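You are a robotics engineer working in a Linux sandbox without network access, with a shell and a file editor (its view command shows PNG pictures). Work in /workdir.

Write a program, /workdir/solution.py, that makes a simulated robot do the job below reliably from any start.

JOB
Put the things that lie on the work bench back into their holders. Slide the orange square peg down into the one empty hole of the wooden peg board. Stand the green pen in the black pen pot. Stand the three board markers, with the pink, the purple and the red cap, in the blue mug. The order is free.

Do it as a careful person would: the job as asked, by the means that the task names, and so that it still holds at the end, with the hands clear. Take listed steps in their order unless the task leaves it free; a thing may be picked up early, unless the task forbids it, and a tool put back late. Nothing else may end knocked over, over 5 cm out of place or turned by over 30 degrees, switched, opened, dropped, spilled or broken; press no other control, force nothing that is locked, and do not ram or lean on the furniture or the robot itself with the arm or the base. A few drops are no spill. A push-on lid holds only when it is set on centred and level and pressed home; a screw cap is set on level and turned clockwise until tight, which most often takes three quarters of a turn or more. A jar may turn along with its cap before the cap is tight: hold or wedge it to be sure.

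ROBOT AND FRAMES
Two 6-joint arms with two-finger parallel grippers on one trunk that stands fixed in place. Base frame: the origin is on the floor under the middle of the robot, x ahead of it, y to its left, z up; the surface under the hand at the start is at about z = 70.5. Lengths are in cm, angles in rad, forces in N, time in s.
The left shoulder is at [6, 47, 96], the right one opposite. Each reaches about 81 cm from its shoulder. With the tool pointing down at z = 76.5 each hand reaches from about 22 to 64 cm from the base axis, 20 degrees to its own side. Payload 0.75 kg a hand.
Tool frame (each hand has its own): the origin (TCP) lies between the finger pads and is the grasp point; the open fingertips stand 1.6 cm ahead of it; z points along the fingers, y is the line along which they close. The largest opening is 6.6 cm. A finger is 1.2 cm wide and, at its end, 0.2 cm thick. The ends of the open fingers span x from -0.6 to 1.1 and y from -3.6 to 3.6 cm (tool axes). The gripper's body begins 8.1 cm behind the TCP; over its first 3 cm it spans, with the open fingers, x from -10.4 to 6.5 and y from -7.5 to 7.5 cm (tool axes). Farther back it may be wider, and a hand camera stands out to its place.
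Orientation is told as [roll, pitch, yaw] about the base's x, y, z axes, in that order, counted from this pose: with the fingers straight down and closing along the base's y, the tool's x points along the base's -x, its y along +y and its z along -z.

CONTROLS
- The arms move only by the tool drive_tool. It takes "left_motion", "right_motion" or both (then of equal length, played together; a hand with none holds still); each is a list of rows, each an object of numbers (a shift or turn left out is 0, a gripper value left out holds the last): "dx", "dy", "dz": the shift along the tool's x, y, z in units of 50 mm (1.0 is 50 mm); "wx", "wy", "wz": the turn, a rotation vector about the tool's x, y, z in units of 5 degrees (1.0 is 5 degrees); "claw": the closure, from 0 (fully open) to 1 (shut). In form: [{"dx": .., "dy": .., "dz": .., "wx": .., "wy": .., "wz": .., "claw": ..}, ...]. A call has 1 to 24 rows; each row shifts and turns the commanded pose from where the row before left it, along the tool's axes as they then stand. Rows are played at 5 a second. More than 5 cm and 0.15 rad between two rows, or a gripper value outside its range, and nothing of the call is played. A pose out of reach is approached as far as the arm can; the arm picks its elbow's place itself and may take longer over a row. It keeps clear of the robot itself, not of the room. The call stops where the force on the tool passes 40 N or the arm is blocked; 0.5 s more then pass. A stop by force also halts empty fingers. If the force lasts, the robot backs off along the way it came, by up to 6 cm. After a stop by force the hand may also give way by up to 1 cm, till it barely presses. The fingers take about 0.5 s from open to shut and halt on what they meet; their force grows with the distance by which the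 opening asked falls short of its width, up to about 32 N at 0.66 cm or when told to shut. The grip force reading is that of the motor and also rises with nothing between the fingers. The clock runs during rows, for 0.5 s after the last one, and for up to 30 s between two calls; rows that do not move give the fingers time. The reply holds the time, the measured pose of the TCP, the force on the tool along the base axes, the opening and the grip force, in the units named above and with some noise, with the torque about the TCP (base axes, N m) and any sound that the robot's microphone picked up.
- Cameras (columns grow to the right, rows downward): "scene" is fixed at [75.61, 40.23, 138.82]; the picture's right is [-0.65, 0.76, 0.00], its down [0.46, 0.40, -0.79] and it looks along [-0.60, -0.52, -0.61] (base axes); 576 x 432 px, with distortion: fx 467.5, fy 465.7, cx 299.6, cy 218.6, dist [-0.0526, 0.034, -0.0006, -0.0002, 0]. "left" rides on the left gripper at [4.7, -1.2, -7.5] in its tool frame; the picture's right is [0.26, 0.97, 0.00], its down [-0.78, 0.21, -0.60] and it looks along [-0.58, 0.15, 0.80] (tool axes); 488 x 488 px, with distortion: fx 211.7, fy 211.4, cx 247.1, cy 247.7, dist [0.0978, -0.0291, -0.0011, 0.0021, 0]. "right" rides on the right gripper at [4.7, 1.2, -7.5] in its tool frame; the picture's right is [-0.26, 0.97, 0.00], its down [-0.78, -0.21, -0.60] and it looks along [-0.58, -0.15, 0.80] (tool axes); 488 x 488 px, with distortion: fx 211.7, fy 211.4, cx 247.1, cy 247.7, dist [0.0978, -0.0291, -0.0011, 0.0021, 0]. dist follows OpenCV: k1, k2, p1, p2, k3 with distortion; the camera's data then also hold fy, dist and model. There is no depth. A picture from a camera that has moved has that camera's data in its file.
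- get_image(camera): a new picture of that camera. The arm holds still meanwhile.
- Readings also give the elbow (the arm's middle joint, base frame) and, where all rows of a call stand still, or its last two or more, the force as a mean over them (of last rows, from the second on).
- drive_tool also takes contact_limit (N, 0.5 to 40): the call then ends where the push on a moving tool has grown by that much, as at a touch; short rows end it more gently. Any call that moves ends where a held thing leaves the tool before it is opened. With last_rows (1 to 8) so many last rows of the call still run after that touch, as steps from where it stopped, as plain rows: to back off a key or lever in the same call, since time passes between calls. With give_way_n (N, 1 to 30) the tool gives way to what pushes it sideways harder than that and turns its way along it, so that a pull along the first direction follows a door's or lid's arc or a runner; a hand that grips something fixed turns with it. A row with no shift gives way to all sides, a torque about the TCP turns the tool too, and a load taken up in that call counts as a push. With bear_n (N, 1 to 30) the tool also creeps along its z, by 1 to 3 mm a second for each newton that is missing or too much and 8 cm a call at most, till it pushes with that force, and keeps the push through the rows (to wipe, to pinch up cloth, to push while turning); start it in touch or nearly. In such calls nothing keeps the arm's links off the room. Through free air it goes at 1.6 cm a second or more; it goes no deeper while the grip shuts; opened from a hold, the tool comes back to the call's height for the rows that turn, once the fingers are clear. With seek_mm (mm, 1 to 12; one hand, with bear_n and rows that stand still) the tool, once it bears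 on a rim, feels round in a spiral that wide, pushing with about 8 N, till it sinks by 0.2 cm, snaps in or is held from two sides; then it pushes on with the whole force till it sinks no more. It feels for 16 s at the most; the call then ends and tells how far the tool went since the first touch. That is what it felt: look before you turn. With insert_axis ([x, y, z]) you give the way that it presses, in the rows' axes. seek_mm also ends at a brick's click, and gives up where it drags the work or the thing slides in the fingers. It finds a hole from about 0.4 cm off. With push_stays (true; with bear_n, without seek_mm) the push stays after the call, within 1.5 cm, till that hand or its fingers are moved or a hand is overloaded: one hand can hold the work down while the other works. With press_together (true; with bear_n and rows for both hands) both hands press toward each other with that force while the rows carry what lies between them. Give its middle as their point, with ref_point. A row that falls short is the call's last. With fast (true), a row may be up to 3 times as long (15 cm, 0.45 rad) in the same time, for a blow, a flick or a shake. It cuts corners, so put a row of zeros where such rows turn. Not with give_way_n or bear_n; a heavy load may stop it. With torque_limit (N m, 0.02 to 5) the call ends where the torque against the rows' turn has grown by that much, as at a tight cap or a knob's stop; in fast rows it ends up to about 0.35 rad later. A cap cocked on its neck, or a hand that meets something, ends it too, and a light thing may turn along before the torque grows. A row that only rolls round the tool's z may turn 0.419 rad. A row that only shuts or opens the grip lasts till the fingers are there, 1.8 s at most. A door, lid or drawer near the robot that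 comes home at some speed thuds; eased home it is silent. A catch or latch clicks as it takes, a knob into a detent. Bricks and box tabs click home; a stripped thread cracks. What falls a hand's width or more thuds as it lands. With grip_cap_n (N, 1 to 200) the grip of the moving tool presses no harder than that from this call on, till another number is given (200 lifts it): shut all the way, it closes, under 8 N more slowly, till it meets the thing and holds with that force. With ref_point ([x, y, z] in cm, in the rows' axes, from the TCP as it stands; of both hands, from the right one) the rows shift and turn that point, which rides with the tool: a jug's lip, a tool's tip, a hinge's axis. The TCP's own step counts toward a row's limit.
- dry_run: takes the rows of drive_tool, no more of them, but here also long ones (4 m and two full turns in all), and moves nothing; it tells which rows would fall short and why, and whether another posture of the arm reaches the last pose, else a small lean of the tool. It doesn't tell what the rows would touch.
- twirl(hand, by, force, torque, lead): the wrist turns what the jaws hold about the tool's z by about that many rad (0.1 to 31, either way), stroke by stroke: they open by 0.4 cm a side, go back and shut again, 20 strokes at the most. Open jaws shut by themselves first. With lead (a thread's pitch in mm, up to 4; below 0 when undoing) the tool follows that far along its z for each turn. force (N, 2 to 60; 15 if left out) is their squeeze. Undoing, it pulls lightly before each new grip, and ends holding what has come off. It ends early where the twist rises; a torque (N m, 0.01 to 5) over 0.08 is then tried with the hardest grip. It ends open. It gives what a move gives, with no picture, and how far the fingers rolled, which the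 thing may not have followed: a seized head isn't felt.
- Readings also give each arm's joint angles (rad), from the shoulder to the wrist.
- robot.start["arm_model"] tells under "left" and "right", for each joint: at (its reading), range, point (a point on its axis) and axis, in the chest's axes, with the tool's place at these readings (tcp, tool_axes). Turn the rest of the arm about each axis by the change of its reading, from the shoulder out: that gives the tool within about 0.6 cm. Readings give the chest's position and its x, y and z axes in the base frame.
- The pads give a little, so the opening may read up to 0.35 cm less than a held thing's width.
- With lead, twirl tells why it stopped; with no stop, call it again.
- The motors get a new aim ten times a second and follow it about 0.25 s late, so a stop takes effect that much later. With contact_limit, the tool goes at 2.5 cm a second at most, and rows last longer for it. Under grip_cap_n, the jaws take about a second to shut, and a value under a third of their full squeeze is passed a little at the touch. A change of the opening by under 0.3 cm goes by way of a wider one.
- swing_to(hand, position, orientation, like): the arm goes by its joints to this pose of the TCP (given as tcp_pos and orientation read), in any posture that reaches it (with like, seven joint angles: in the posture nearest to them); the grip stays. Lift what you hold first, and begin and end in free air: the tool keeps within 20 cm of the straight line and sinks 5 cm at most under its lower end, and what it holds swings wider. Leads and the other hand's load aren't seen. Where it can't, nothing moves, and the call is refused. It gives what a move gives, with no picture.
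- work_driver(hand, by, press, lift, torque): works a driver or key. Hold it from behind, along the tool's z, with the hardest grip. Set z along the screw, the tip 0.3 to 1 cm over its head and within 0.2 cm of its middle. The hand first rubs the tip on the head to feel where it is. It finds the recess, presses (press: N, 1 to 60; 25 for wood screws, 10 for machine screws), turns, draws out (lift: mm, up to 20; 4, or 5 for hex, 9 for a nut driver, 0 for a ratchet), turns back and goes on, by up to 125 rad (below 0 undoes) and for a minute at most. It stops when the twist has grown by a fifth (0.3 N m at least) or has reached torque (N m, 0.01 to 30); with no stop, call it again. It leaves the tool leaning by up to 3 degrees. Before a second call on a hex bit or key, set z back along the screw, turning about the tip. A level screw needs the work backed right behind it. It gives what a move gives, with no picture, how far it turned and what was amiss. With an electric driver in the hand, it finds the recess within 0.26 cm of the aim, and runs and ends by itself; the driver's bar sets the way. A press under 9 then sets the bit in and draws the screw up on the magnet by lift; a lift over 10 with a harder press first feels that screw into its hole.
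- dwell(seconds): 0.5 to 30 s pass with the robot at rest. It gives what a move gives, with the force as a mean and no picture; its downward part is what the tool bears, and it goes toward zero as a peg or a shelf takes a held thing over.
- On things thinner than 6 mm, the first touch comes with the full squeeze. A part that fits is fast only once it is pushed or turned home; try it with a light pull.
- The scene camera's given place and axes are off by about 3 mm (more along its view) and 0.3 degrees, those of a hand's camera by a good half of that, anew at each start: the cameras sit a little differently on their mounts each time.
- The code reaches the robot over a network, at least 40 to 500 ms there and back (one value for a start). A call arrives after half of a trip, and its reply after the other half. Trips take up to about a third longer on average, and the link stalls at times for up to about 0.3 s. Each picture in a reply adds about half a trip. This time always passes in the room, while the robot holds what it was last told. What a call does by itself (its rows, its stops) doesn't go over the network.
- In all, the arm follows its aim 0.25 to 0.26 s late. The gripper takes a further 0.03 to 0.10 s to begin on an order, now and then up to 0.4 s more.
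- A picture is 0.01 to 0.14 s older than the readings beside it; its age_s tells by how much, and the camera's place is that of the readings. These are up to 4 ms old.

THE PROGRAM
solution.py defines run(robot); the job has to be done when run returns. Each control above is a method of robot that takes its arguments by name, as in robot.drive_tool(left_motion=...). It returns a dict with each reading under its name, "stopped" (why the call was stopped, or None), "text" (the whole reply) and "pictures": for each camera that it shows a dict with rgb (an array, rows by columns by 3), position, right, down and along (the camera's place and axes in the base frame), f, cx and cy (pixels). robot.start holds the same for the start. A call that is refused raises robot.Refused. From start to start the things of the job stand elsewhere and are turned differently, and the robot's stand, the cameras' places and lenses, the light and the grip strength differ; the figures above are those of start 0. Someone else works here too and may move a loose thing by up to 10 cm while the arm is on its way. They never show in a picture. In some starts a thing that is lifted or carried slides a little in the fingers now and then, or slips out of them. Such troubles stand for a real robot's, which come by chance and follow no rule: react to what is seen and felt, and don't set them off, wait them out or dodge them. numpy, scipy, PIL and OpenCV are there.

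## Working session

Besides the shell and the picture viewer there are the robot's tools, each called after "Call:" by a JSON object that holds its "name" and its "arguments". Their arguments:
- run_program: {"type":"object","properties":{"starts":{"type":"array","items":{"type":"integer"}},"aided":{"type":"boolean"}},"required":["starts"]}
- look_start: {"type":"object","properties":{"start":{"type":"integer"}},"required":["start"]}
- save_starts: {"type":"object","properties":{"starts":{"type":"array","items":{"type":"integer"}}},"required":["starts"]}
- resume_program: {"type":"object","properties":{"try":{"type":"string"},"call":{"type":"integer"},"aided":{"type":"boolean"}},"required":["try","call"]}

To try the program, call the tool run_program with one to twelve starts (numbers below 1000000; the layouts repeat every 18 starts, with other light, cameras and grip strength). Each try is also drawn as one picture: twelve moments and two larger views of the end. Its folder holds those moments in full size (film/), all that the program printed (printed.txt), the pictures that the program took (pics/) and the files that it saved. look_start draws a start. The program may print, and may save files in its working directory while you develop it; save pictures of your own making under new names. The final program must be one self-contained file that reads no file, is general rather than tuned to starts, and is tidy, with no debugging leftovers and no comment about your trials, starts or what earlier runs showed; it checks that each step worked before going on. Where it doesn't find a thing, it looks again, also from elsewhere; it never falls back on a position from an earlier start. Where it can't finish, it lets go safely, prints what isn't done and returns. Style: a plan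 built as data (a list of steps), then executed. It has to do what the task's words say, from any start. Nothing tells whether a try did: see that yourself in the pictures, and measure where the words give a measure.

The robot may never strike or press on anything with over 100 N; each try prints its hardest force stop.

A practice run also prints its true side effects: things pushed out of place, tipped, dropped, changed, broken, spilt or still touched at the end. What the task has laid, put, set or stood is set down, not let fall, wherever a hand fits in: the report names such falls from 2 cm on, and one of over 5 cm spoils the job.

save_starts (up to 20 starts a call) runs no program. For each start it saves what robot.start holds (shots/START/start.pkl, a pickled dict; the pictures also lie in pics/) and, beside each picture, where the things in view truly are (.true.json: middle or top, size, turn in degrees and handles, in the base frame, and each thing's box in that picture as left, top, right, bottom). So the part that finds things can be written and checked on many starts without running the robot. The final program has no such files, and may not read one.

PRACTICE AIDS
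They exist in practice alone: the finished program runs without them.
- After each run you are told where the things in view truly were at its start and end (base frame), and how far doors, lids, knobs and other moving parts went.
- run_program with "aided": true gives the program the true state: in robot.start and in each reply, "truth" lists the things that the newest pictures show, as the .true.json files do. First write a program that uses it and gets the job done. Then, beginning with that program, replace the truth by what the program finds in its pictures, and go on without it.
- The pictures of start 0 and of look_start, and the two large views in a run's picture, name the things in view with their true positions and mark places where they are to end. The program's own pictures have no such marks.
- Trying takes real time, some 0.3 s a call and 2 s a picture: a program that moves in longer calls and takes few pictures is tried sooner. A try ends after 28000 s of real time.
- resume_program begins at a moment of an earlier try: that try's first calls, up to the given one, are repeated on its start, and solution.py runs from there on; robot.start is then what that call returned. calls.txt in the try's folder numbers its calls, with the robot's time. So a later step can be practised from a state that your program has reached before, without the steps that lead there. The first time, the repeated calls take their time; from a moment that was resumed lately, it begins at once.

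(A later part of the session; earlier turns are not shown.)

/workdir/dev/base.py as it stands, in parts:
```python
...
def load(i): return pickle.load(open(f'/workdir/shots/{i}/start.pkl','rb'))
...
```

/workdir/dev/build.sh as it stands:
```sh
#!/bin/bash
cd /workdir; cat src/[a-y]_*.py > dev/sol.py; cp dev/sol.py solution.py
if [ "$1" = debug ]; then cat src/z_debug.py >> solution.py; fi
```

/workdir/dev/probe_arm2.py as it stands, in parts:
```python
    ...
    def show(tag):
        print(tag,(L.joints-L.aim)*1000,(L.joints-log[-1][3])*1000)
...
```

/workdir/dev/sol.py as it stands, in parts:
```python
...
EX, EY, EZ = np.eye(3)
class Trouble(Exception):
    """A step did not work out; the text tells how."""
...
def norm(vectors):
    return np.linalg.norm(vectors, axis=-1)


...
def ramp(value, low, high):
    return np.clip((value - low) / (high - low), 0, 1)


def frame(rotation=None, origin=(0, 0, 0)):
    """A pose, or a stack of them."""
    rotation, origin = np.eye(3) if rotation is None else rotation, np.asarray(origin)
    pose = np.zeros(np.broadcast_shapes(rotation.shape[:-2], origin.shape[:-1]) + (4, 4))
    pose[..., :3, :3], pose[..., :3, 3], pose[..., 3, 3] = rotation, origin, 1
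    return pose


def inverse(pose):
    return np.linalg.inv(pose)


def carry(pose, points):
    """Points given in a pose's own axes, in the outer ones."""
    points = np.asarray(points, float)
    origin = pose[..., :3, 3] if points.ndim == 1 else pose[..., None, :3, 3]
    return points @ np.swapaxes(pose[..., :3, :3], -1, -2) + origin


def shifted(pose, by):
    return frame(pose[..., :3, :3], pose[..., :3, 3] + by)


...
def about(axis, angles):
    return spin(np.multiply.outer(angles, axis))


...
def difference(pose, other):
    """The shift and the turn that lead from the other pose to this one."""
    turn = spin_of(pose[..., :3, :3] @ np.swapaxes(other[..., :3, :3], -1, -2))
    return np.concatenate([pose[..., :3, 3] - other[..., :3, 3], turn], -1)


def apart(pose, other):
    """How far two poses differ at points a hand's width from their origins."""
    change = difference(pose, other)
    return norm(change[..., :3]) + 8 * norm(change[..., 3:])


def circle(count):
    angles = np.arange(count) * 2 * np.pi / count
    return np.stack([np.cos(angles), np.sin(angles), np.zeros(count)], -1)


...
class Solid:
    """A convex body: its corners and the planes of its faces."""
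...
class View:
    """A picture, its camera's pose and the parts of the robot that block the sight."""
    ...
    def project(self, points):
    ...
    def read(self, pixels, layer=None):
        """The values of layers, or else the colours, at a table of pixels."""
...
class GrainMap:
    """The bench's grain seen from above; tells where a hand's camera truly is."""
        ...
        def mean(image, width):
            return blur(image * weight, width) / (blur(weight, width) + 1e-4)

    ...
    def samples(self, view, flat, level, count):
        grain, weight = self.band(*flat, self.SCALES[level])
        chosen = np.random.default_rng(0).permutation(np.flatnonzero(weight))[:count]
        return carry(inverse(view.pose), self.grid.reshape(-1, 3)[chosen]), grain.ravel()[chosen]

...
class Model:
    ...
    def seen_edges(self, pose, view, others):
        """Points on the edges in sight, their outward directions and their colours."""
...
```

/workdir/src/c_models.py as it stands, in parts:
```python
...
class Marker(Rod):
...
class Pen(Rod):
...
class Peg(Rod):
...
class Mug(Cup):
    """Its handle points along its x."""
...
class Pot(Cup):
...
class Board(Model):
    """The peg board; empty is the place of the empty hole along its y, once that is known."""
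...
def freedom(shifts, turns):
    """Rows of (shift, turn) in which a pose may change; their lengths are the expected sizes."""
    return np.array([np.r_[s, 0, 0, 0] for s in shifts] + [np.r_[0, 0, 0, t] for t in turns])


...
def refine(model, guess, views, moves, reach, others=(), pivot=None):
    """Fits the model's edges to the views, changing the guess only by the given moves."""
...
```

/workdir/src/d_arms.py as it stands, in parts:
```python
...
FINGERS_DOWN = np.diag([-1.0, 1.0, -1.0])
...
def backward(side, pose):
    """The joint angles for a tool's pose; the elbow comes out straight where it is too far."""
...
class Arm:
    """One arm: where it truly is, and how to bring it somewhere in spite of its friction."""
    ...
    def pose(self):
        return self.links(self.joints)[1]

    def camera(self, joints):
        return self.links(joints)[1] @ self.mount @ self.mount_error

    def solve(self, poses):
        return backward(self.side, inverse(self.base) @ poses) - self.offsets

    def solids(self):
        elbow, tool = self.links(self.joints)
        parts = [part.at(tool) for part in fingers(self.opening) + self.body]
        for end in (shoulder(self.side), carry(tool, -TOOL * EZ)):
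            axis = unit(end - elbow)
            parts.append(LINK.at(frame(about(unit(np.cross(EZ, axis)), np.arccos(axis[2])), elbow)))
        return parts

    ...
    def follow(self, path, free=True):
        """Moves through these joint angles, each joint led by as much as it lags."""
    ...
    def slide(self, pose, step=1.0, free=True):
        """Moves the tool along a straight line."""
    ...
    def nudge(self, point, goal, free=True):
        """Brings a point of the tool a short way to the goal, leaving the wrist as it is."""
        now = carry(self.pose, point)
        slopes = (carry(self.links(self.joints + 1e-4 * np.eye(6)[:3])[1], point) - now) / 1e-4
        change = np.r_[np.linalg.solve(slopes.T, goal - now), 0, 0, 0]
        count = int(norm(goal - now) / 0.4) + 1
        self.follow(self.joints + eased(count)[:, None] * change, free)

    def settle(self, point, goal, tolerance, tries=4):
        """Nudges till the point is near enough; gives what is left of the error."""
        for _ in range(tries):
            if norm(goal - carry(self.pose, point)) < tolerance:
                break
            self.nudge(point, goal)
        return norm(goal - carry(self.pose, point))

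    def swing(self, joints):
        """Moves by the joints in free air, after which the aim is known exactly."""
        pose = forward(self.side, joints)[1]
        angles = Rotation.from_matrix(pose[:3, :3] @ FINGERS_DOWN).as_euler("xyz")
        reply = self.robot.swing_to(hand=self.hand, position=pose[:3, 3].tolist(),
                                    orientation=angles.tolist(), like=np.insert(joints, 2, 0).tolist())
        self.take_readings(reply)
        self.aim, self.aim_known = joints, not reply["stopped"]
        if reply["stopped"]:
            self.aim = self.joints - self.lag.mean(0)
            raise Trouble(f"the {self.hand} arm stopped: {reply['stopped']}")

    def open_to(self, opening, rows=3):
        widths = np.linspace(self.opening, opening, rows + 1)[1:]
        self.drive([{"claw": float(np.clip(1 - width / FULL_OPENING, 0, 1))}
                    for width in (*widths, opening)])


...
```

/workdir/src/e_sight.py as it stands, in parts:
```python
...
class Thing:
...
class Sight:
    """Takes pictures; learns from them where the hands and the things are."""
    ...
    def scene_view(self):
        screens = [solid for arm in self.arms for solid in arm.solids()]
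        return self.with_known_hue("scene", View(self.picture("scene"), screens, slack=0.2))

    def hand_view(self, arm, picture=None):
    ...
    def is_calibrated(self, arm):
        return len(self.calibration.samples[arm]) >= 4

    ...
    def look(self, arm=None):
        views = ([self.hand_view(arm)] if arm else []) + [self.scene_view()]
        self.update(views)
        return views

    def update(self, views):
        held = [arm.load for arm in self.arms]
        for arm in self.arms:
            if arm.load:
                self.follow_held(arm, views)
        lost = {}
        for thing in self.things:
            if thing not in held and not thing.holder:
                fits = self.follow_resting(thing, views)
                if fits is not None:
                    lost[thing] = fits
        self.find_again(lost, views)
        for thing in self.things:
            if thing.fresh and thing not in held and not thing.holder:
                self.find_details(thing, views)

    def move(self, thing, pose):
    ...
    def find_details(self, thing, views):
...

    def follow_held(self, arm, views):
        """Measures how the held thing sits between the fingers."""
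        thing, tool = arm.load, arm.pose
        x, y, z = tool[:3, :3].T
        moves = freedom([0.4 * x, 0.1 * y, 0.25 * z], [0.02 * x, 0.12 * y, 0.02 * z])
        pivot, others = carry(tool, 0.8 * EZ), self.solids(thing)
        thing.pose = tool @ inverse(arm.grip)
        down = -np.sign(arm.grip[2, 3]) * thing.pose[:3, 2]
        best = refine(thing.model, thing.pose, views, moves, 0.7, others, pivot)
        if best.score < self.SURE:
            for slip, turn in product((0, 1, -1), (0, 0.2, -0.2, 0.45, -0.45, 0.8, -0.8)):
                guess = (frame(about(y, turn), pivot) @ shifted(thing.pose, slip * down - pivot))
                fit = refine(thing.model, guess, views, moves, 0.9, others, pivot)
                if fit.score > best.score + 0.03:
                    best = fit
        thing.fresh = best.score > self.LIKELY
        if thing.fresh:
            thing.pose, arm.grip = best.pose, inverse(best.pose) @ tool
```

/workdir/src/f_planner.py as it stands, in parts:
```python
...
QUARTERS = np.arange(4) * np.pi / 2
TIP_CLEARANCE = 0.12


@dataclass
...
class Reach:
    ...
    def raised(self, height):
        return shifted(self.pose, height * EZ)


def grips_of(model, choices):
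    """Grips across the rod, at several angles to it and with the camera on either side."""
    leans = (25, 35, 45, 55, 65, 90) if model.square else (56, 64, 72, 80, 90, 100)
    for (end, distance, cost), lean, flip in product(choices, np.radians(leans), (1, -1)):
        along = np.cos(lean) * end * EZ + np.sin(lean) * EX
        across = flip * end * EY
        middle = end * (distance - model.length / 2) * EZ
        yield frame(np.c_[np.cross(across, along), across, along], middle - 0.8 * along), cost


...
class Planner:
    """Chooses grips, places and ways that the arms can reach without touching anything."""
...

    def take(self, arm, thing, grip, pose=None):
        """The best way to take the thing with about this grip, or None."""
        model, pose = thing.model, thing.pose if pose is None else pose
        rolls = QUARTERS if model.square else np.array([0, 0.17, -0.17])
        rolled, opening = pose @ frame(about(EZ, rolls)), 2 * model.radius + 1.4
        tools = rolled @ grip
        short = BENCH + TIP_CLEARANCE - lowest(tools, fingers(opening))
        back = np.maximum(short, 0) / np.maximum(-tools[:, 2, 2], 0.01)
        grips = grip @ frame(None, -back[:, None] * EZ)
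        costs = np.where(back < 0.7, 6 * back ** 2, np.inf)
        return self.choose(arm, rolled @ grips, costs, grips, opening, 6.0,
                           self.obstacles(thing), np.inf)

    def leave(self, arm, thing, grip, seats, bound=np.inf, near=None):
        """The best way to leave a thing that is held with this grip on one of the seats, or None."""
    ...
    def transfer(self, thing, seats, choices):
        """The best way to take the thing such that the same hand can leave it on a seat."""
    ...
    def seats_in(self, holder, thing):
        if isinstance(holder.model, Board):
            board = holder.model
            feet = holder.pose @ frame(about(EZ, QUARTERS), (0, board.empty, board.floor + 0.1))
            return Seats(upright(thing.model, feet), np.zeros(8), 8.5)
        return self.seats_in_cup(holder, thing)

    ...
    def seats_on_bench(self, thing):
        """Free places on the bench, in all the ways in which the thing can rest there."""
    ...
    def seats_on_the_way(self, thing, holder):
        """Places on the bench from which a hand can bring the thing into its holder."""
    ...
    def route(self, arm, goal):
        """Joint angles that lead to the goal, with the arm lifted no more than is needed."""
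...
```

```bash
cd /workdir && python - <<'E'
s=open('src/f_planner.py').read()
s=s.replace('''        yield frame(np.c_[np.cross(across, along), across, along], middle - 0.8 * along), cost
''','''        grip = frame(np.c_[np.cross(across, along), across, along], middle - 0.8 * along)
        # A peg is aimed by sight, so the camera should not look straight along it.
        blind = model.square * ramp(abs(carry(grip, CAMERA)[0]), 5, 1.5)
        yield grip, cost + 1.5 * blind
''')
s=s.replace("TIP_CLEARANCE = 0.12\n","TIP_CLEARANCE = 0.12\nCAMERA = np.array([4.7, 0, -7.5])\n")
open('src/f_planner.py','w').write(s)
s=open('src/d_arms.py').read()
old=s[s.index("    def settle("):s.index("    def swing(")]
s=s.replace(old,'''    def settle(self, point, goal, sideways, upward, tries=4):
        """Nudges till the point is within these distances of the goal; tells whether it is."""
        for left in range(tries, -1, -1):
            miss = goal - carry(self.pose, point)
            if norm(miss[:2]) < sideways and abs(miss[2]) < upward:
                return True
            if left:
                self.nudge(point, goal)
        return False

''')
open('src/d_arms.py','w').write(s)
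s=open('src/e_sight.py').read()
s=s.replace('''            if thing.fresh and thing not in held and not thing.holder:
                self.find_details(thing, views)
''','''            if thing.holder:
                self.follow_seated(thing, views)
            elif thing.fresh and thing not in held:
                self.find_details(thing, views)
''')
s=s.replace('''    def follow_held(''','''    def follow_seated(self, thing, views):
        ends = thing.model.ends(thing.pose)
        moves = freedom([0.5 * EX, 0.5 * EY, 0.15 * EZ], [0.1 * EX, 0.1 * EY])
        fit = refine(thing.model, thing.pose, views, moves, 0.9, self.solids(thing),
                     ends[np.argmin(ends[:, 2])])
        thing.fresh = fit.support > 0.6
        if thing.fresh:
            thing.pose = fit.pose

    def follow_held(''')
open('src/e_sight.py','w').write(s)
E
cat > src/g_job.py <<'E'
# ---------------------------------------------------------------- the job

# Poses of the left tool as (place, heading, tilt, roll); the right one's are mirrored.
PARKED = ((14, 26, 102), -1.2, 0.0, 0.0)
VIEWPOINTS = (((33, 16, 95), -0.85, 0.0, 1.5), ((36, 22, 95), -0.7, 0.0, -1.4),
              ((44, 8, 97), -0.8, 0.6, -2.5), ((30, 12, 96), -0.9, 0.0, 0.3),
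              ((48, 22, 98), -0.5, 0.5, 2.4), ((28, 32, 97), -0.6, 0.0, -0.4))
TCP = np.zeros(3)


def posture(arm, place, heading, tilt, roll):
    turn = (about(EZ, heading * arm.side) @ about(EY, -tilt) @ FINGERS_DOWN
            @ about(EZ, roll * arm.side))
    return backward(arm.side, frame(turn, np.multiply(place, (1, arm.side, 1))))


def foot_in_tool(arm):
    """The lower end of the held thing, in the tool's axes."""
    return carry(inverse(arm.grip), -np.sign(arm.grip[2, 3]) * arm.load.model.length / 2 * EZ)


def is_holding(arm):
    return bool(arm.load) and -0.5 < arm.opening - 2 * arm.load.model.radius < 0.4


class Job:
    def __init__(self, robot):
        self.robot = robot
        self.arms = [Arm(robot, "left"), Arm(robot, "right")]
        self.things = {name: Thing(name, model) for name, model in (
            ("peg board", Board()), ("blue mug", Mug()), ("pen pot", Pot()),
            ("orange peg", Peg()), ("green pen", Pen()), ("pink marker", Marker("pink")),
            ("purple marker", Marker("purple")), ("red marker", Marker("red")))}
        self.sight = Sight(robot, self.arms, list(self.things.values()))
        self.planner = Planner(self.sight)
        self.headroom = {}      # for an arm that has gone down: the height at which it is clear

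    # -------- getting about

    def travel(self, arm, joints):
        for other in self.arms:
            if other is not arm and np.abs(other.joints - posture(other, *PARKED)).max() > 0.2:
                self.go(other, posture(other, *PARKED))
        self.go(arm, joints)

    def go(self, arm, joints):
        self.rise(arm)
        if not arm.aim_known:
            arm.swing(arm.joints - arm.lag.mean(0))
        arm.follow(self.planner.route(arm, joints))

    def rise(self, arm):
        height = self.headroom.pop(arm, 0) - arm.pose[2, 3]
        if height > 0.5:
            arm.slide(shifted(arm.pose, height * EZ))

    def park(self):
        for arm in self.arms:
            if np.abs(arm.joints - posture(arm, *PARKED)).max() > 0.2:
                self.go(arm, posture(arm, *PARKED))

    # -------- looking

    def get_to_know_bench(self):
        for arm in self.arms:
            arm.swing(posture(arm, *PARKED))
        view = self.sight.scene_view()
        self.sight.grain = GrainMap(view)
        self.sight.update([view])
        for arm in reversed(self.arms):
            self.sight.hand_view(arm, self.robot.start["pictures"][arm.hand])
            for viewpoint in VIEWPOINTS:
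                if not self.sight.is_calibrated(arm):
                    self.travel(arm, posture(arm, *viewpoint))
                    view = self.sight.hand_view(arm)
            if not self.sight.is_calibrated(arm):
                raise Trouble(f"the {arm.hand} camera does not recognise the bench")
            self.sight.update([view, self.sight.scene_view()])

    def find(self, *things):
        """Looks from more and more places till each of the things has been seen."""
        missing = set(things)
        tours = [(arm, viewpoint) for viewpoint in VIEWPOINTS for arm in self.arms]
        for arm, viewpoint in [(None, None), (None, PARKED), *sorted(tours, key=lambda t: t[0].side)]:
            if arm:
                self.travel(arm, posture(arm, *viewpoint))
            elif viewpoint:
                self.park()
            self.sight.look(arm)
            missing = {thing for thing in missing
                       if not thing.fresh or getattr(thing.model, "empty", 0) is None}
            if not missing:
                return
        raise Trouble("cannot find the " + " or the ".join(thing.name for thing in missing))

    # -------- taking and leaving

    def take(self, thing, reach):
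        arm, planned_for = reach.arm, thing.pose
        self.travel(arm, arm.solve(reach.raised(reach.rise)))
        arm.open_to(reach.opening)
        self.sight.look(arm)
        if not thing.fresh or apart(thing.pose, planned_for) > 4:
            raise Trouble(f"the {thing.name} is not where it was")
        reach = self.planner.take(arm, thing, reach.grip, near=reach.pose)
        if not reach:
            raise Trouble(f"no room to take the {thing.name}")
        self.headroom[arm] = reach.pose[2, 3] + reach.rise
        arm.slide(reach.raised(3.5))
        arm.settle(TCP, reach.raised(3.5)[:3, 3], 0.15, 0.4)
        arm.slide(reach.raised(0.5), 0.7)
        arm.settle(TCP, reach.raised(0.5)[:3, 3], 0.15, 0.25)
        arm.nudge(TCP, reach.pose[:3, 3], free=False)
        arm.settle(TCP, reach.pose[:3, 3], 0.25, 0.1, 2)
        if apart(arm.pose, reach.pose) > 0.8:
            self.planner.failures.append(reach.pose)
            raise Trouble(f"the hand did not get down to the {thing.name}")
        grip = reach.grip @ inverse(reach.pose) @ arm.pose
        arm.open_to(2 * thing.model.radius + 0.2)
        arm.open_to(0, 2)
        arm.load, arm.grip = thing, shifted(grip, -grip[1, 3] * EY)
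        if not is_holding(arm):
            arm.load = None
            arm.open_to(reach.opening)
            self.planner.failures.append(reach.pose)
            raise Trouble(f"the fingers missed the {thing.name}")
        self.rise(arm)

    def aim_at(self, arm, seats, near=None):
        if not is_holding(arm):
            raise Trouble(f"the {arm.load.name} slipped out")
        reach = self.planner.leave(arm, arm.load, arm.grip, seats, near=near)
        if not reach:
            raise Trouble(f"no way to put down the {arm.load.name} as it is held")
        return reach

    def bring_over(self, arm, seats_now):
        """Carries the held thing above a seat, and looks till both are found as expected."""
        reach = self.aim_at(arm, seats_now())
        for _ in range(4):
            self.travel(arm, arm.solve(reach.raised(reach.rise)))
            self.sight.look(arm)
            reach = self.aim_at(arm, seats_now(), near=reach.pose)
            if apart(reach.raised(reach.rise), arm.pose) < 3:
                self.headroom[arm] = reach.pose[2, 3] + reach.rise
                return reach
        raise Trouble(f"the {arm.load.name} does not come to rest above its place")

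    def lower(self, arm, reach, height):
        """Goes straight down in stages to this height above the seat; stops at what is in the way."""
        foot, start = foot_in_tool(arm), arm.pose[2, 3] - reach.pose[2, 3]
        for level in np.linspace(start, height, int(abs(start - height) / 2.5) + 2):
            arm.slide(reach.raised(level), 0.8)
            goal = carry(reach.raised(level), foot)
            if not arm.settle(foot, goal, 0.25, 0.3, 2) and norm(carry(arm.pose, foot) - goal) > 0.6:
                self.planner.failures.append(reach.pose)
                raise Trouble(f"the {arm.load.name} met something on its way down")

    def let_go(self, arm, opening):
        thing = arm.load
        thing.pose = arm.pose @ inverse(arm.grip)
        arm.open_to(opening, 4)
        arm.load = None
        axis = thing.pose[:3, 2] * np.sign(thing.pose[2, 2])
        arm.slide(shifted(arm.pose, 4 * (axis if axis[2] > 0.8 else EZ)), 0.7)
        self.rise(arm)

    def lay_down(self, arm, seats):
        reach = self.bring_over(arm, lambda: seats)
        self.lower(arm, reach, 0)
        self.let_go(arm, reach.opening)

    def lower_into_cup(self, arm, cup, reach):
        self.lower(arm, reach, 0)
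        self.sight.look(arm)
        foot = carry(inverse(cup.pose) @ arm.pose, foot_in_tool(arm))
        if not is_holding(arm) or norm(foot[:2]) > cup.model.inner or foot[2] > cup.model.floor + 2:
            raise Trouble(f"the {arm.load.name} did not get down into the {cup.name}")

    def lower_into_hole(self, arm, board, reach):
        depth = board.model.height - board.model.floor - 0.1
        for bias in (0 * EX, 0 * EX, *(0.13 * circle(4))):
            self.lower(arm, reach, depth + 0.8)
            self.sight.look(arm)
            reach = self.aim_at(arm, self.planner.seats_in(board, arm.load), near=reach.pose)
            if apart(reach.raised(depth + 0.8), arm.pose) > 2:
                raise Trouble(f"the {board.name} is not where it was")
            foot = foot_in_tool(arm)
            mouth = carry(reach.raised(depth), foot) + bias
            arm.slide(reach.raised(depth + 0.6), 0.3)
            arm.settle(foot, mouth + 0.25 * EZ, 0.05, 0.1, 8)
            for level in (-0.1, -0.45, -0.9):
                arm.nudge(foot, mouth + level * EZ, free=False)
            if carry(arm.pose, foot)[2] < mouth[2] - 0.55:
                for level in (-1.5, -2.1, -depth):
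                    arm.nudge(foot, mouth + level * EZ, free=False)
                if carry(arm.pose, foot)[2] < mouth[2] - depth + 0.5:
                    return
        raise Trouble(f"the {arm.load.name} does not go into the hole")

    def put(self, name, holder_name):
        thing, holder = self.things[name], self.things[holder_name]
        self.find(thing, holder)
        reach = self.planner.transfer(thing, self.planner.seats_in(holder, thing), thing.model.grips)[0]
        if not reach:
            seats = self.planner.seats_on_the_way(thing, holder)
            grips = thing.model.grips + [(1, thing.model.length / 2 - 0.5, 0.0)]
            reach = self.planner.transfer(thing, seats, grips)[0]
            if not reach:
                raise Trouble(f"no hand can take the {name}")
            self.take(thing, reach)
            self.lay_down(reach.arm, seats)
            self.park()
            self.find(thing, holder)
            reach = self.planner.transfer(thing, self.planner.seats_in(holder, thing), thing.model.grips)[0]
            if not reach:
                raise Trouble(f"no hand can bring the {name} to the {holder_name}")
        arm = reach.arm
        self.take(thing, reach)
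        reach = self.bring_over(arm, lambda: self.planner.seats_in(holder, thing))
        (self.lower_into_hole if thing.model.square else self.lower_into_cup)(arm, holder, reach)
        self.let_go(arm, reach.opening)
        thing.holder = holder
        self.sight.look(arm)

    def recover(self):
        """Puts down what a hand still holds and gets both hands clear."""
        for arm in self.arms:
            if arm.load and not is_holding(arm):
                arm.load.pose, arm.load = None, None
            self.rise(arm)
            if arm.load:
                self.lay_down(arm, self.planner.seats_on_bench(arm.load))


@dataclass
class Step:
    action: str
    arguments: tuple = ()
    tries: int = 5

    def __str__(self):
        return " ".join([self.action.replace("_", " "), " in the ".join(self.arguments)]).strip()


PLAN = [
    Step("get_to_know_bench"),
    Step("put", ("orange peg", "peg board")),
    Step("put", ("pink marker", "blue mug")),
    Step("put", ("purple marker", "blue mug")),
    Step("put", ("red marker", "blue mug")),
    Step("put", ("green pen", "pen pot")),
]


def run(robot):
    job = Job(robot)
    queue, undone = [(step, 1) for step in PLAN], []
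    while queue:
        step, attempt = queue.pop(0)
        try:
            getattr(job, step.action)(*step.arguments)
            print(f"done: {step}")
        except (Trouble, robot.Refused) as trouble:
            print(f"trouble: {step}: {trouble}")
            job.recover()
            if attempt < step.tries:
                queue.insert(0, (step, attempt + 1))
            else:
                undone.append(step)
    job.park()
    print("not done: " + ", ".join(map(str, undone)) if undone else "all done")
E
python - <<'E'
s=open('/workdir/src/f_planner.py').read()
s=s.replace('''    def take(self, arm, thing, grip, pose=None):''','''    def take(self, arm, thing, grip, pose=None, near=None):''')
s=s.replace('''        costs = np.where(back < 0.7, 6 * back ** 2, np.inf)
''','''        costs = np.where(back < 0.7, 6 * back ** 2, np.inf)
        if near is not None:
            costs = np.where(apart(tools, near) < 6, costs, np.inf)
''')
open('/workdir/src/f_planner.py','w').write(s)
E
cat > src/z_debug.py <<'E'


# ================================================================ DEBUG ONLY
import pickle as _pk, time as _tm, traceback as _tb, builtins as _bi
np.set_printoptions(precision=2, suppress=True, linewidth=200)
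_LOG, _LINES, _ST = [], [], {"t": 0.0, "calls": 0, "truth": None, "pics": []}
def dbg(*a): _LINES.append("[%3d %5.1f] " % (_ST["calls"], _ST["t"]) + " ".join(str(x) for x in a))
def print(*a):
    dbg("PRINT", *a)
    if not str(a[0]).startswith("done"): _bi.print("[%d]" % _ST["calls"], *a)
class _Spy:
    def __init__(s, r): s.r, s.start, s.Refused = r, r.start, r.Refused
    def __getattr__(s, n):
        def f(**k):
            out = getattr(s.r, n)(**k); _ST["calls"] += 1; _ST["t"] = out.get("t", _ST["t"])
            if out.get("truth"): _ST["truth"] = out["truth"]
            if out.get("stopped") or "short" in out["text"] or "sound" in out["text"] or "heard" in out["text"]:
                dbg("REPLY", n, [l for l in out["text"].split("\n") if not l.startswith(("left_", "right_", "chest", "t:"))])
            return out
        return f
def _wrap(cls, name, after=None, before=None):
    f = getattr(cls, name)
    def g(self, *a, **k):
        b = before(self, *a, **k) if before else None
        r = f(self, *a, **k)
        if after: after(self, r, b, *a, **k)
        return r
    setattr(cls, name, g)
def _state(s):
    return dict(things={t.name: (None if t.pose is None else t.pose.copy(), t.holder and t.holder.name, t.fresh, getattr(t.model, "empty", None)) for t in s.things},
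                arms=[dict(joints=a.joints.copy(), opening=a.opening, load=a.load and a.load.name, grip=a.grip, offsets=a.offsets.copy(), base=a.base.copy(), mount=a.mount, mount_error=a.mount_error, lag=a.lag.copy()) for a in s.arms])
def _vd(v): return dict(rgb=cv2.imencode(".png", v.rgb.astype(np.uint8))[1], pose=v.pose, focal=v.focal, centre=v.centre, dist=v.dist, screens=[(x.points, x.planes) for x in v.screens], slack=v.slack, hue=v.wood_hue)
def _upd(s, r, b, views):
    a = _state(s); _LOG.append(dict(call=_ST["calls"], before=b[0], after=a, views=[_vd(v) for v in views], truth=_ST["truth"]))
    out = []
    for t in s.things:
        p0 = b[0]["things"][t.name][0]
        if t.pose is None: out.append(t.name + " LOST")
        elif not t.fresh: out.append(t.name + " unseen")
        elif p0 is None: out.append("%s at %s" % (t.name, t.pose[:3, 3]))
        elif not any(x.load is t for x in s.arms) and norm(t.pose[:3, 3] - p0[:3, 3]) > 0.5: out.append("%s moved %s" % (t.name, t.pose[:3, 3] - p0[:3, 3]))
    for x, y in zip(s.arms, b[0]["arms"]):
        if x.load:
            d = difference(inverse(x.grip), inverse(y["grip"])); out.append("HOLD %s d%s %s" % (x.load.name, d[:3], np.degrees(d[3:]).round(1)))
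    dbg("look#%d %.1fs" % (len(_LOG) - 1, _tm.process_time() - b[1]), "; ".join(out))
_wrap(Sight, "update", _upd, lambda s, v: (_state(s), _tm.process_time()))
def _cal(s, r, b, arm, joints, pose, weight):
    d = difference(arm.camera(joints), pose); dbg("  calib", arm.hand, len(s.samples[arm]), "pred %.2f/%.2f" % (norm(b[:3]), np.degrees(norm(b[3:]))), "res %.2f/%.2f" % (norm(d[:3]), np.degrees(norm(d[3:]))))
_wrap(Calibration, "add", _cal, lambda s, arm, joints, pose, weight: difference(arm.camera(joints), pose))
_wrap(GrainMap, "locate", lambda s, r, b, *a: r is None and dbg("  calib none"))
def _desc(r):
    end = -np.sign(r.grip[2, 3])
    return "%s end%+d d%.1f a%.0f f%+.0f cost%.1f at%s q%s" % (r.arm.hand, end, r.grip[2, 3], np.degrees(np.arccos(r.grip[2, 2] * end)), r.grip[1, 1] * end, r.cost, r.pose[:3, 3], r.arm.solve(r.pose))
_wrap(Job, "take", lambda s, r, b, t, reach: dbg("took width", reach.arm.opening), lambda s, t, reach: dbg("TAKE", t.name, _desc(reach)))
_wrap(Job, "aim_at", lambda s, r, b, *a, **k: dbg("aim", _desc(r)))
_wrap(Job, "let_go", None, lambda s, arm, o: dbg("LET GO foot", carry(arm.pose, foot_in_tool(arm)), "width", arm.opening))
_wrap(Arm, "nudge", lambda s, r, b, p, g, free=True: dbg("    nudge mm", (b * 10).round(1), "->", ((carry(s.pose, p) - g) * 10).round(1)), lambda s, p, g, free=True: carry(s.pose, p) - g)
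_run = run
def run(robot):
    try: _run(_Spy(robot))
    except Exception: _bi.print(_tb.format_exc()[-1500:])
    finally:
        _bi.print("cpu %.0f" % _tm.process_time())
        open("log.txt", "w").write("\n".join(_LINES) + "\n"); _pk.dump(_LOG, open("log.pkl", "wb"))
E
dev/build.sh debug; python -c "import solution"
```

```text
(no output)
```

Call:
{"name": "run_program", "arguments": {"starts": [1], "aided": true}}

```text
start 1: the program ran to its end; ended at 528 s after 206 calls; force stops 0; side effects: none; picture: runs/007_start1/film.png
truly, at the start (base frame, cm): square peg middle [45.2, 8.5, 74.2], turned 61.0 degrees; left peg hole top [52.0, 6.5, 71.3], turned -90.0 degrees; pen middle [31.8, 16.2, 71.0], turned 93.0 degrees; pen pot middle [44.7, 18.0, 75.4], turned 111.0 degrees; board marker middle [31.9, -10.1, 71.4], turned -90.0 degrees; mug middle [46.6, -25.8, 75.2], turned 38.0 degrees; board marker middle [29.7, 5.9, 71.4], turned -90.0 degrees; board marker middle [38.7, 3.9, 71.4], turned -90.0 degrees; marker cap middle [37.8, -10.1, 71.4], turned -90.0 degrees; square peg middle [52.0, -4.5, 75.0], turned -90.0 degrees; marker cap middle [35.5, 5.9, 71.4], turned -90.0 degrees; square peg middle [52.0, 1.0, 75.0], turned -90.0 degrees; marker cap middle [44.5, 3.9, 71.4], turned -90.0 degrees; peg board middle [52.0, 1.0, 72.2], turned -90.0 degrees; kitchen scale tare button middle [46.4, 36.5, 72.4], slid to -0.0 (shut 0.0, open 0.2); kitchen scale middle [55.0, 42.0, 71.4], turned -90.0 degrees
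truly, at the end (base frame, cm): square peg middle [51.8, 6.7, 75.0], turned 0.0 degrees; left peg hole top [52.0, 6.6, 71.3], turned -90.0 degrees; pen middle [44.1, 17.9, 76.8], turned 52.0 degrees; pen pot middle [44.7, 18.0, 75.4], turned 111.0 degrees; board marker middle [45.2, -29.4, 79.1], turned 29.0 degrees; mug middle [46.6, -25.8, 75.2], turned 38.0 degrees; board marker middle [46.9, -28.1, 78.7], turned 73.0 degrees; board marker middle [43.6, -26.4, 79.2], turned 137.0 degrees
truly, parts that move: kitchen scale tare button slides from 0 (shut) to 2 (open) mm: -0 at the start, -0 to -0 on the way, -0 at the end; dial turns from 0 (shut) to 355 (open) degrees: 0 at the start, 0 to 0 on the way, 0 at the end
[206] all done
cpu 78
```

```bash
cd /workdir; cat runs/007_start1/log.txt | cut -c1-230
```

```text
[  3   3.2] look#0 3.6s peg board at [51.94  1.48 70.5 ]; blue mug at [ 45.25 -26.39  70.5 ]; pen pot at [44.58 18.59 70.5 ]; orange peg at [45.42  8.58 74.25]; green pen at [31.71 16.69 71.  ]; pink marker at [32.29 -9.47 71.37];
[  3   3.2]   calib right 1 pred 0.42/1.94 res 0.04/0.05
[  6  18.3]   calib right 2 pred 0.22/0.30 res 0.07/0.11
[  9  29.2]   calib right 3 pred 0.07/0.15 res 0.06/0.11
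[ 11  34.8]   calib right 4 pred 0.11/0.23 res 0.08/0.12
[ 12  34.8] look#1 1.4s orange peg moved [-0.46  0.49  0.  ]
[ 12  34.8]   calib left 1 pred 0.76/0.93 res 0.18/0.20
[ 18  61.3]   calib left 2 pred 0.71/0.29 res 0.11/0.14
[ 21  72.0]   calib left 3 pred 0.34/0.34 res 0.15/0.20
[ 23  77.5]   calib left 4 pred 0.12/0.25 res 0.06/0.11
[ 24  77.5] look#2 1.2s 
[ 24  77.5] PRINT done: get to know bench
[ 25  77.5] look#3 0.6s 
[ 25  77.5] TAKE orange peg left end-1 d2.5 a25 f-1 cost0.0 at[44.97  8.74 76.73] q[ 0.92  1.09  0.82 -0.4   1.43  2.07]
[ 30  95.2]   calib left 5 pred 0.40/0.24 res 0.08/0.12
[ 31  95.2] look#4 1.5s green pen moved [-0.27  0.48  0.  ]
[ 34 103.3]     nudge mm [0.8 1.2 3.7] -> [ 1.1 -1.6 -0.2]
[ 37 108.8] took width 2.09
[ 37 108.8] aim left end-1 d2.5 a25 f-1 cost0.3 at[51.46  7.06 77.6 ] q[ 0.82  0.95  1.06 -0.41  0.88  1.06]
[ 40 117.0]   calib left 6 pred 0.09/0.08 res 0.05/0.05
[ 41 117.0] look#5 1.4s pen pot unseen; HOLD orange peg d[ 0.19 -0.05  0.52] [ 0.1  3.1 -0. ]
[ 41 117.0] aim left end-1 d3.0 a28 f-1 cost0.2 at[51.2   7.2  78.12] q[ 0.84  0.92  1.13 -0.49  0.83  1.14]
[ 43 122.5]     nudge mm [ 0.9  0.2 -3.9] -> [ 0.9 -0.1 -1.9]
[ 46 126.5]   calib left 7 pred 0.22/0.67 res 0.25/0.65
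[ 47 126.5] look#6 1.4s pen pot unseen; HOLD orange peg d[0.04 0.04 0.15] [ 0.1 -0.4  0.2]
[ 47 126.5] aim left end-1 d3.1 a28 f-1 cost0.1 at[51.15  7.17 78.28] q[ 0.84  0.92  1.12 -0.48  0.84  1.14]
[ 49 131.7]     nudge mm [-0.2  0.2  3.6] -> [-0.1  0.2  0.3]
[ 50 133.1]     nudge mm [-0.1  0.2  3.8] -> [-0.1  0.   0.8]
[ 51 134.7]     nudge mm [-0.1  0.   4.3] -> [ 0.1 -0.2  2.1]
[ 52 136.3]     nudge mm [ 0.1 -0.2  6.6] -> [-0.7  0.4  1.1]
[ 53 137.8]     nudge mm [-0.7  0.4  7.1] -> [-0.7  1.   0.9]
[ 54 139.4]     nudge mm [-0.7  1.   6.9] -> [-1.1  1.4  2. ]
[ 55 141.0]     nudge mm [-1.1  1.4  6. ] -> [-0.7  1.4  1.4]
[ 55 141.0] LET GO foot [51.74  7.3  71.54] width 2.09
[ 59 148.0]   calib left 8 pred 0.05/0.16 res 0.05/0.14
[ 60 148.0] look#7 2.0s 
[ 60 148.0] PRINT done: put orange peg in the peg board
[ 61 148.0] look#8 1.0s green pen moved [-0.36  1.05  0.  ]
[ 61 148.0] TAKE pink marker right end+1 d-5.1 a90 f+1 cost0.0 at[27.12 -9.47 72.22] q[ 1.06  0.69  1.77 -0.02  0.68  1.04]
[ 70 185.5]   calib right 5 pred 0.17/0.27 res 0.04/0.18
[ 71 185.5] look#9 1.2s green pen moved [ 0.27 -0.89  0.  ]
[ 74 193.7]     nudge mm [ 0.2 -0.8  4.3] -> [ 0.5 -0.6  0. ]
[ 77 199.3] took width 1.51
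[ 77 199.3] aim right end+1 d-5.1 a90 f+1 cost0.0 at[ 45.99 -27.85  84.15] q[ 0.88  0.91  1.53 -1.23  1.67 -0.67]
[ 80 210.4]   calib none
[ 81 210.4] look#10 2.7s HOLD pink marker d[-0.66 -0.07  0.  ] [0.  1.8 0.3]
[ 81 210.4] aim right end+1 d-5.8 a88 f+1 cost0.2 at[ 46.13 -28.1   84.8 ] q[ 0.88  0.87  1.55 -1.22  1.65 -0.69]
[ 83 216.6]     nudge mm [-1.6 -0.8 -3.2] -> [-0.4 -0.5 -1.9]
[ 88 224.7]   calib none
[ 89 224.7] look#11 3.5s pink marker unseen; HOLD pink marker d[0. 0. 0.] [0. 0. 0.]
[ 89 224.7] LET GO foot [ 45.55 -27.05  72.03] width 1.51
[ 93 236.0]   calib none
[ 94 236.0] look#12 1.3s pink marker moved [ 0.23 -0.43 -0.27]
[ 94 236.0] PRINT done: put pink marker in the blue mug
[ 95 236.0] look#13 0.7s 
[ 95 236.0] TAKE purple marker right end+1 d-5.1 a90 f+1 cost1.8 at[25.16  6.5  72.22] q[ 1.23  1.08  0.93 -0.02  1.12  1.2 ]
[100 254.9]   calib right 6 pred 0.12/0.40 res 0.12/0.35
[101 254.9] look#14 1.4s orange peg moved [-0.29 -0.24 -0.48]
[104 263.3]     nudge mm [ 0.4 -0.3  5.1] -> [0.8 0.9 0.1]
[107 269.4] took width 1.51
[107 269.4] aim right end+1 d-5.0 a90 f+1 cost0.4 at[ 45.8  -24.62  84.14] q[ 0.84  0.67  2.25 -2.29  1.3  -0.17]
[112 288.6]   calib none
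[113 288.6] look#15 1.1s HOLD purple marker d[-0.05  0.03 -0.02] [-0.  -0.2 -0.1]
[113 288.6] aim right end+1 d-5.1 a90 f+1 cost0.4 at[ 45.83 -24.63  84.18] q[ 0.84  0.67  2.25 -2.3   1.31 -0.17]
[122 306.1]   calib none
[123 306.1] look#16 1.3s pink marker moved [-0.37  0.21 -0.27]; HOLD purple marker d[0.15 0.65 0.84] [-0.6  7.  -4.9]
[123 306.1] LET GO foot [ 46.95 -25.85  72.01] width 1.5
[127 316.9]   calib right 7 pred 0.39/0.50 res 0.37/0.53
[128 316.9] look#17 1.4s pink marker moved [ 0.1  -0.47 -0.14]; purple marker unseen
[128 316.9] PRINT done: put purple marker in the blue mug
[129 316.9] look#18 0.9s purple marker moved [ 0.19  0.69 -0.03]
[129 316.9] TAKE red marker right end+1 d-5.3 a80 f+1 cost0.1 at[33.8   4.39 72.3 ] q[ 1.13  1.08  0.93 -0.2   1.05  1.16]
[135 340.9]   calib right 8 pred 0.13/0.09 res 0.11/0.09
[136 340.9] look#19 1.7s orange peg moved [-0.01 -0.55 -0.15]
[139 349.4]     nudge mm [2.  2.9 2. ] -> [-1.1 -2.3 -3.3]
[140 351.0]     nudge mm [-1.1 -2.3 -3.3] -> [ 0.1 -0.4 -0.8]
[141 352.6]     nudge mm [ 0.1 -0.4  4.2] -> [-0.5 -0.6  0.3]
[144 357.9] took width 1.53
[144 357.9] aim right end+1 d-5.3 a80 f+1 cost0.6 at[ 42.42 -27.07  84.4 ] q[ 0.25  0.6   2.5   2.57  1.38 -0.  ]
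[150 385.0]   calib none
[151 385.0] look#20 3.5s pen pot moved [ 0.05 -0.59  0.  ]; pink marker unseen; HOLD red marker d[-0.04  0.01  0.01] [-0.   0.4 -0.2]
[151 385.0] aim right end+1 d-5.4 a80 f+1 cost0.6 at[ 42.5  -26.61  84.45] q[0.27 0.59 2.49 2.59 1.36 0.  ]
[153 392.4]     nudge mm [-6.  -1.  -4.4] -> [-2.7 -0.4 -1.5]
[154 393.8]     nudge mm [-2.7 -0.4 -1.5] -> [-1.5 -0.1 -0.4]
[162 407.7]   calib none
[163 407.7] look#21 3.2s pink marker moved [-1.34 -0.36  0.06]; purple marker unseen; HOLD red marker d[ 0.11 -0.06  0.1 ] [0.1 1.2 0.6]
[163 407.7] LET GO foot [ 43.57 -25.69  71.97] width 1.53
[167 420.0]   calib right 9 pred 0.19/0.43 res 0.19/0.31
[168 420.0] look#22 1.3s blue mug moved [ 0.08 -0.55  0.  ]; purple marker unseen
[168 420.0] PRINT done: put red marker in the blue mug
[169 420.0] look#23 0.8s pen pot moved [0.06 0.54 0.  ]; purple marker unseen
[169 420.0] TAKE green pen left end-1 d4.9 a90 f-1 cost1.1 at[32.02 11.22 72.22] q[ 0.94  0.73  1.67  0.    0.75 -0.57]
[177 453.8]   calib left 9 pred 0.16/0.12 res 0.08/0.08
[178 453.8] look#24 1.2s green pen moved [-0.2   0.49  0.  ]; purple marker unseen
[181 461.9]     nudge mm [1.4 0.1 4.8] -> [ 0.3 -0.2  0.7]
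[184 467.2] took width 1.08
[184 467.2] aim left end-1 d4.9 a90 f-1 cost0.0 at[46.45 17.24 83.65] q[ 0.23  0.94  1.48  1.46  1.51 -2.27]
[188 480.2]   calib none
[189 480.2] look#25 2.8s blue mug moved [-0.27  0.66  0.  ]; purple marker moved [-0.36  1.51 -0.04]; red marker moved [ 0.31  0.33 -0.32]; HOLD green pen d[-0.03  0.02  0.11] [-0.1  0.2 -0.4]
[189 480.2] aim left end-1 d4.9 a90 f-1 cost0.1 at[46.44 17.31 83.63] q[ 0.23  0.94  1.48  1.46  1.51 -2.28]
[196 495.0]   calib none
[197 495.0] look#26 3.6s HOLD green pen d[-0.04 -0.12 -1.43] [ 0.1 12.7 -0.3]
[197 495.0] LET GO foot [45.7  20.57 72.24] width 1.08
[201 507.1]   calib none
[202 507.1] look#27 1.0s green pen unseen
[202 507.1] PRINT done: put green pen in the pen pot
[206 527.7] PRINT all done
```

View /workdir/runs/007_start1/film.png

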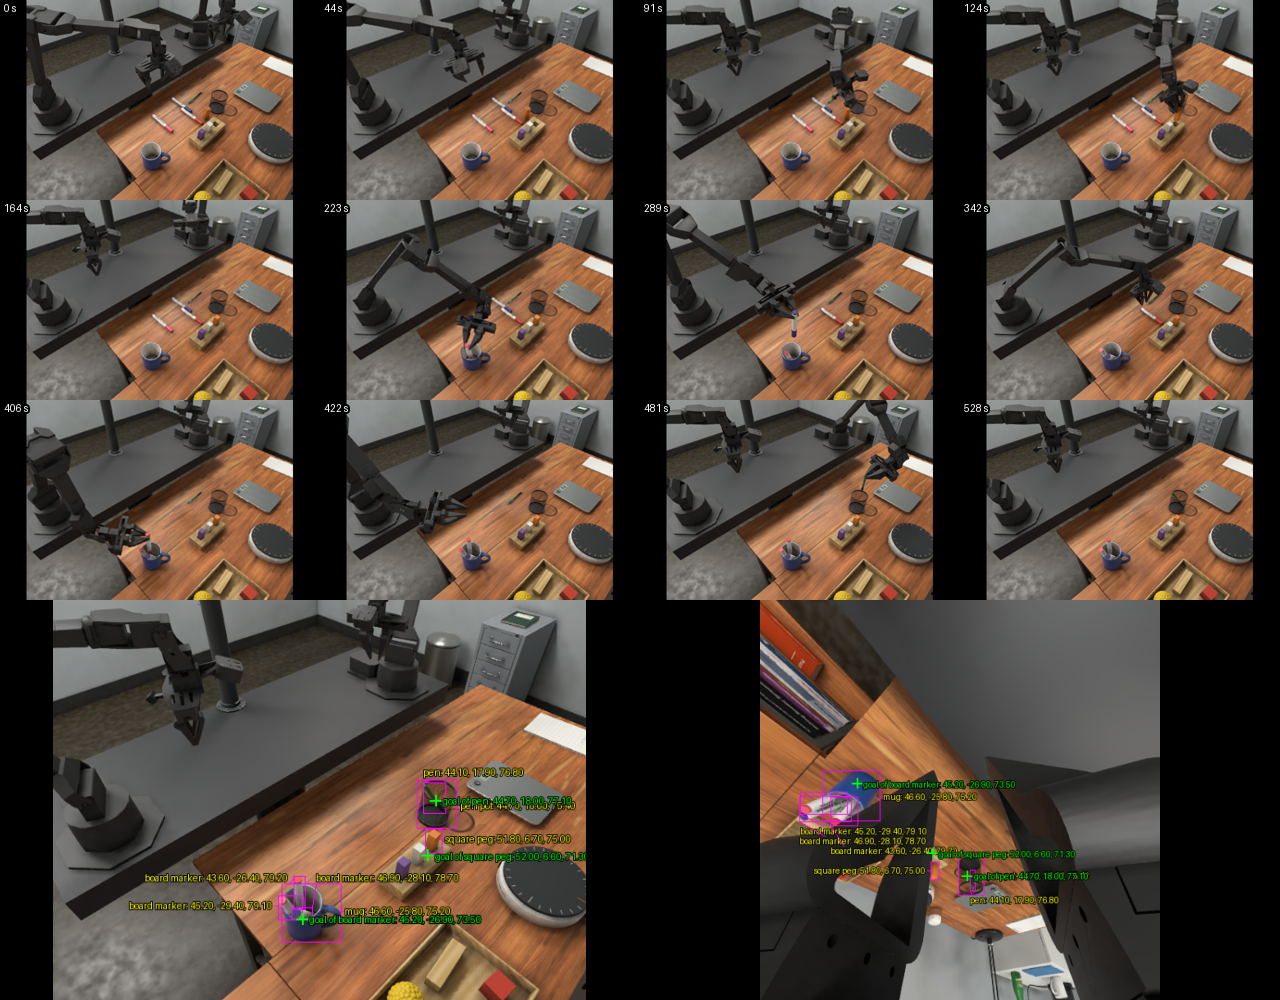

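```bash
cd /workdir && cp solution.py dev/v1_debug.py
cat > dev/logs.py <<'E'
import sys,pickle,glob
from sol import *
np.set_printoptions(precision=2,suppress=True,linewidth=200)
def rundir(r): return glob.glob(f'/workdir/runs/{r}*')[0]
def load_log(r): return pickle.load(open(rundir(r)+'/log.pkl','rb'))
def view_of(d):
    p=d['pose'];v=View(dict(rgb=cv2.imdecode(d['rgb'],1),position=p[:3,3],right=p[:3,0],down=p[:3,1],along=p[:3,2],f=d['focal'][0],fy=d['focal'][1],cx=d['centre'][0],cy=d['centre'][1],dist=d['dist']),[Solid(*s) for s in d['screens']],d['slack'])
    v.wood_hue=d['hue'];return v
class Rb: pass
from base import load
def sight_of(st):
    r=Rb();r.start=load(0);r.Refused=KeyError;J=Job(r)
    for n,(p,h,f,e) in st['things'].items():
        t=J.things[n];t.pose,t.holder,t.fresh=p,J.things.get(h),f
        if n=='peg board': t.model=Board(e)
    for a,d in zip(J.arms,st['arms']):
        for k,v in d.items(): setattr(a,k,v)
        a.load=J.things.get(d['load'])
    return J
def draw(im,view,model,pose,k,col,others=()):
    p,o,l,_=model.seen_edges(pose,view,others)
    for u in view.project(p): cv2.circle(im,tuple(((u+.5)*k-.5).round().astype(int).tolist()),1 if k>2.5 else 0,col,-1) if k>2.5 else cv2.rectangle(im,tuple(((u+.5)*k-.5).round().astype(int).tolist()),tuple(((u+.5)*k+.5).round().astype(int).tolist()),col,-1)
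def tile(v,J,centre=None,size=480,span=None,marks=True):
    if centre is None: k=size/v.size[1];u=v.size/2
    else:
        k=float(np.clip(size/(span*v.focal[0]/norm(centre-v.eye)),size/488,8));u=v.project(centre)
    im=cv2.resize(v.rgb.astype(np.uint8),None,fx=k,fy=k,interpolation=cv2.INTER_CUBIC)
    for t in J.things.values():
        if t.pose is not None and marks: draw(im,v,t.model,t.pose,k,(0,255,0) if t.fresh else (255,255,0),J.sight.solids(t))
    return cv2.getRectSubPix(im,(size,size),tuple((u*k).tolist()))
def sheet(tiles,cols,name='/workdir/dev/a.png'):
    tiles=tiles+[tiles[0]*0]*(-len(tiles)%cols)
    cv2.imwrite(name,np.vstack([np.hstack(tiles[i:i+cols]) for i in range(0,len(tiles),cols)])[...,::-1])
E
cat > dev/show.py <<'E'
from logs import *
# show.py RUN thing|- span look...
L=load_log(sys.argv[1]);tiles=[]
for k in map(int,sys.argv[4:]):
    e=L[k];J=sight_of(e['after']);t=[t for n,t in J.things.items() if sys.argv[2] in n]
    for d in e['views']:
        im=tile(view_of(d),J,t[0].pose[:3,3] if t and t[0].pose is not None else None,400,float(sys.argv[3]));cv2.putText(im,str(k),(4,16),0,0.6,(255,255,255),2);tiles.append(im)
sheet(tiles,4)
E
cd dev; python show.py 007 orange 16 4 5 6 7
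```

```text
(no output)
```

View /workdir/dev/a.png

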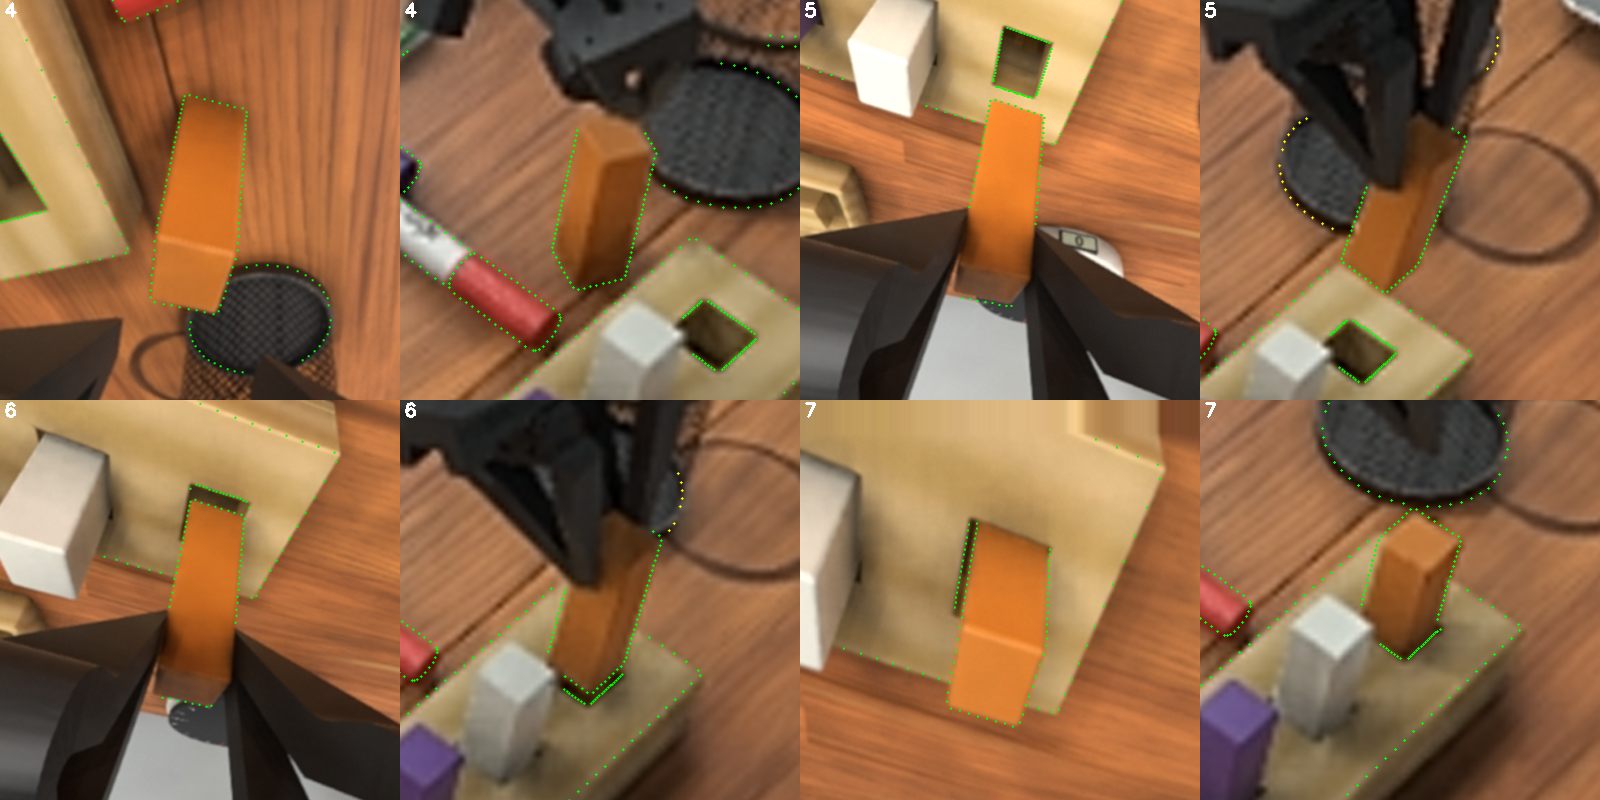

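```bash
cd /workdir/dev; python show.py 007 pink 26 10 11 12 15 16 17; cp a.png b.png;  python show.py 007 mug 26 20 21 22; cp a.png c.png; python show.py 007 green 26 24 25 26 27
```

```text
(no output)
```

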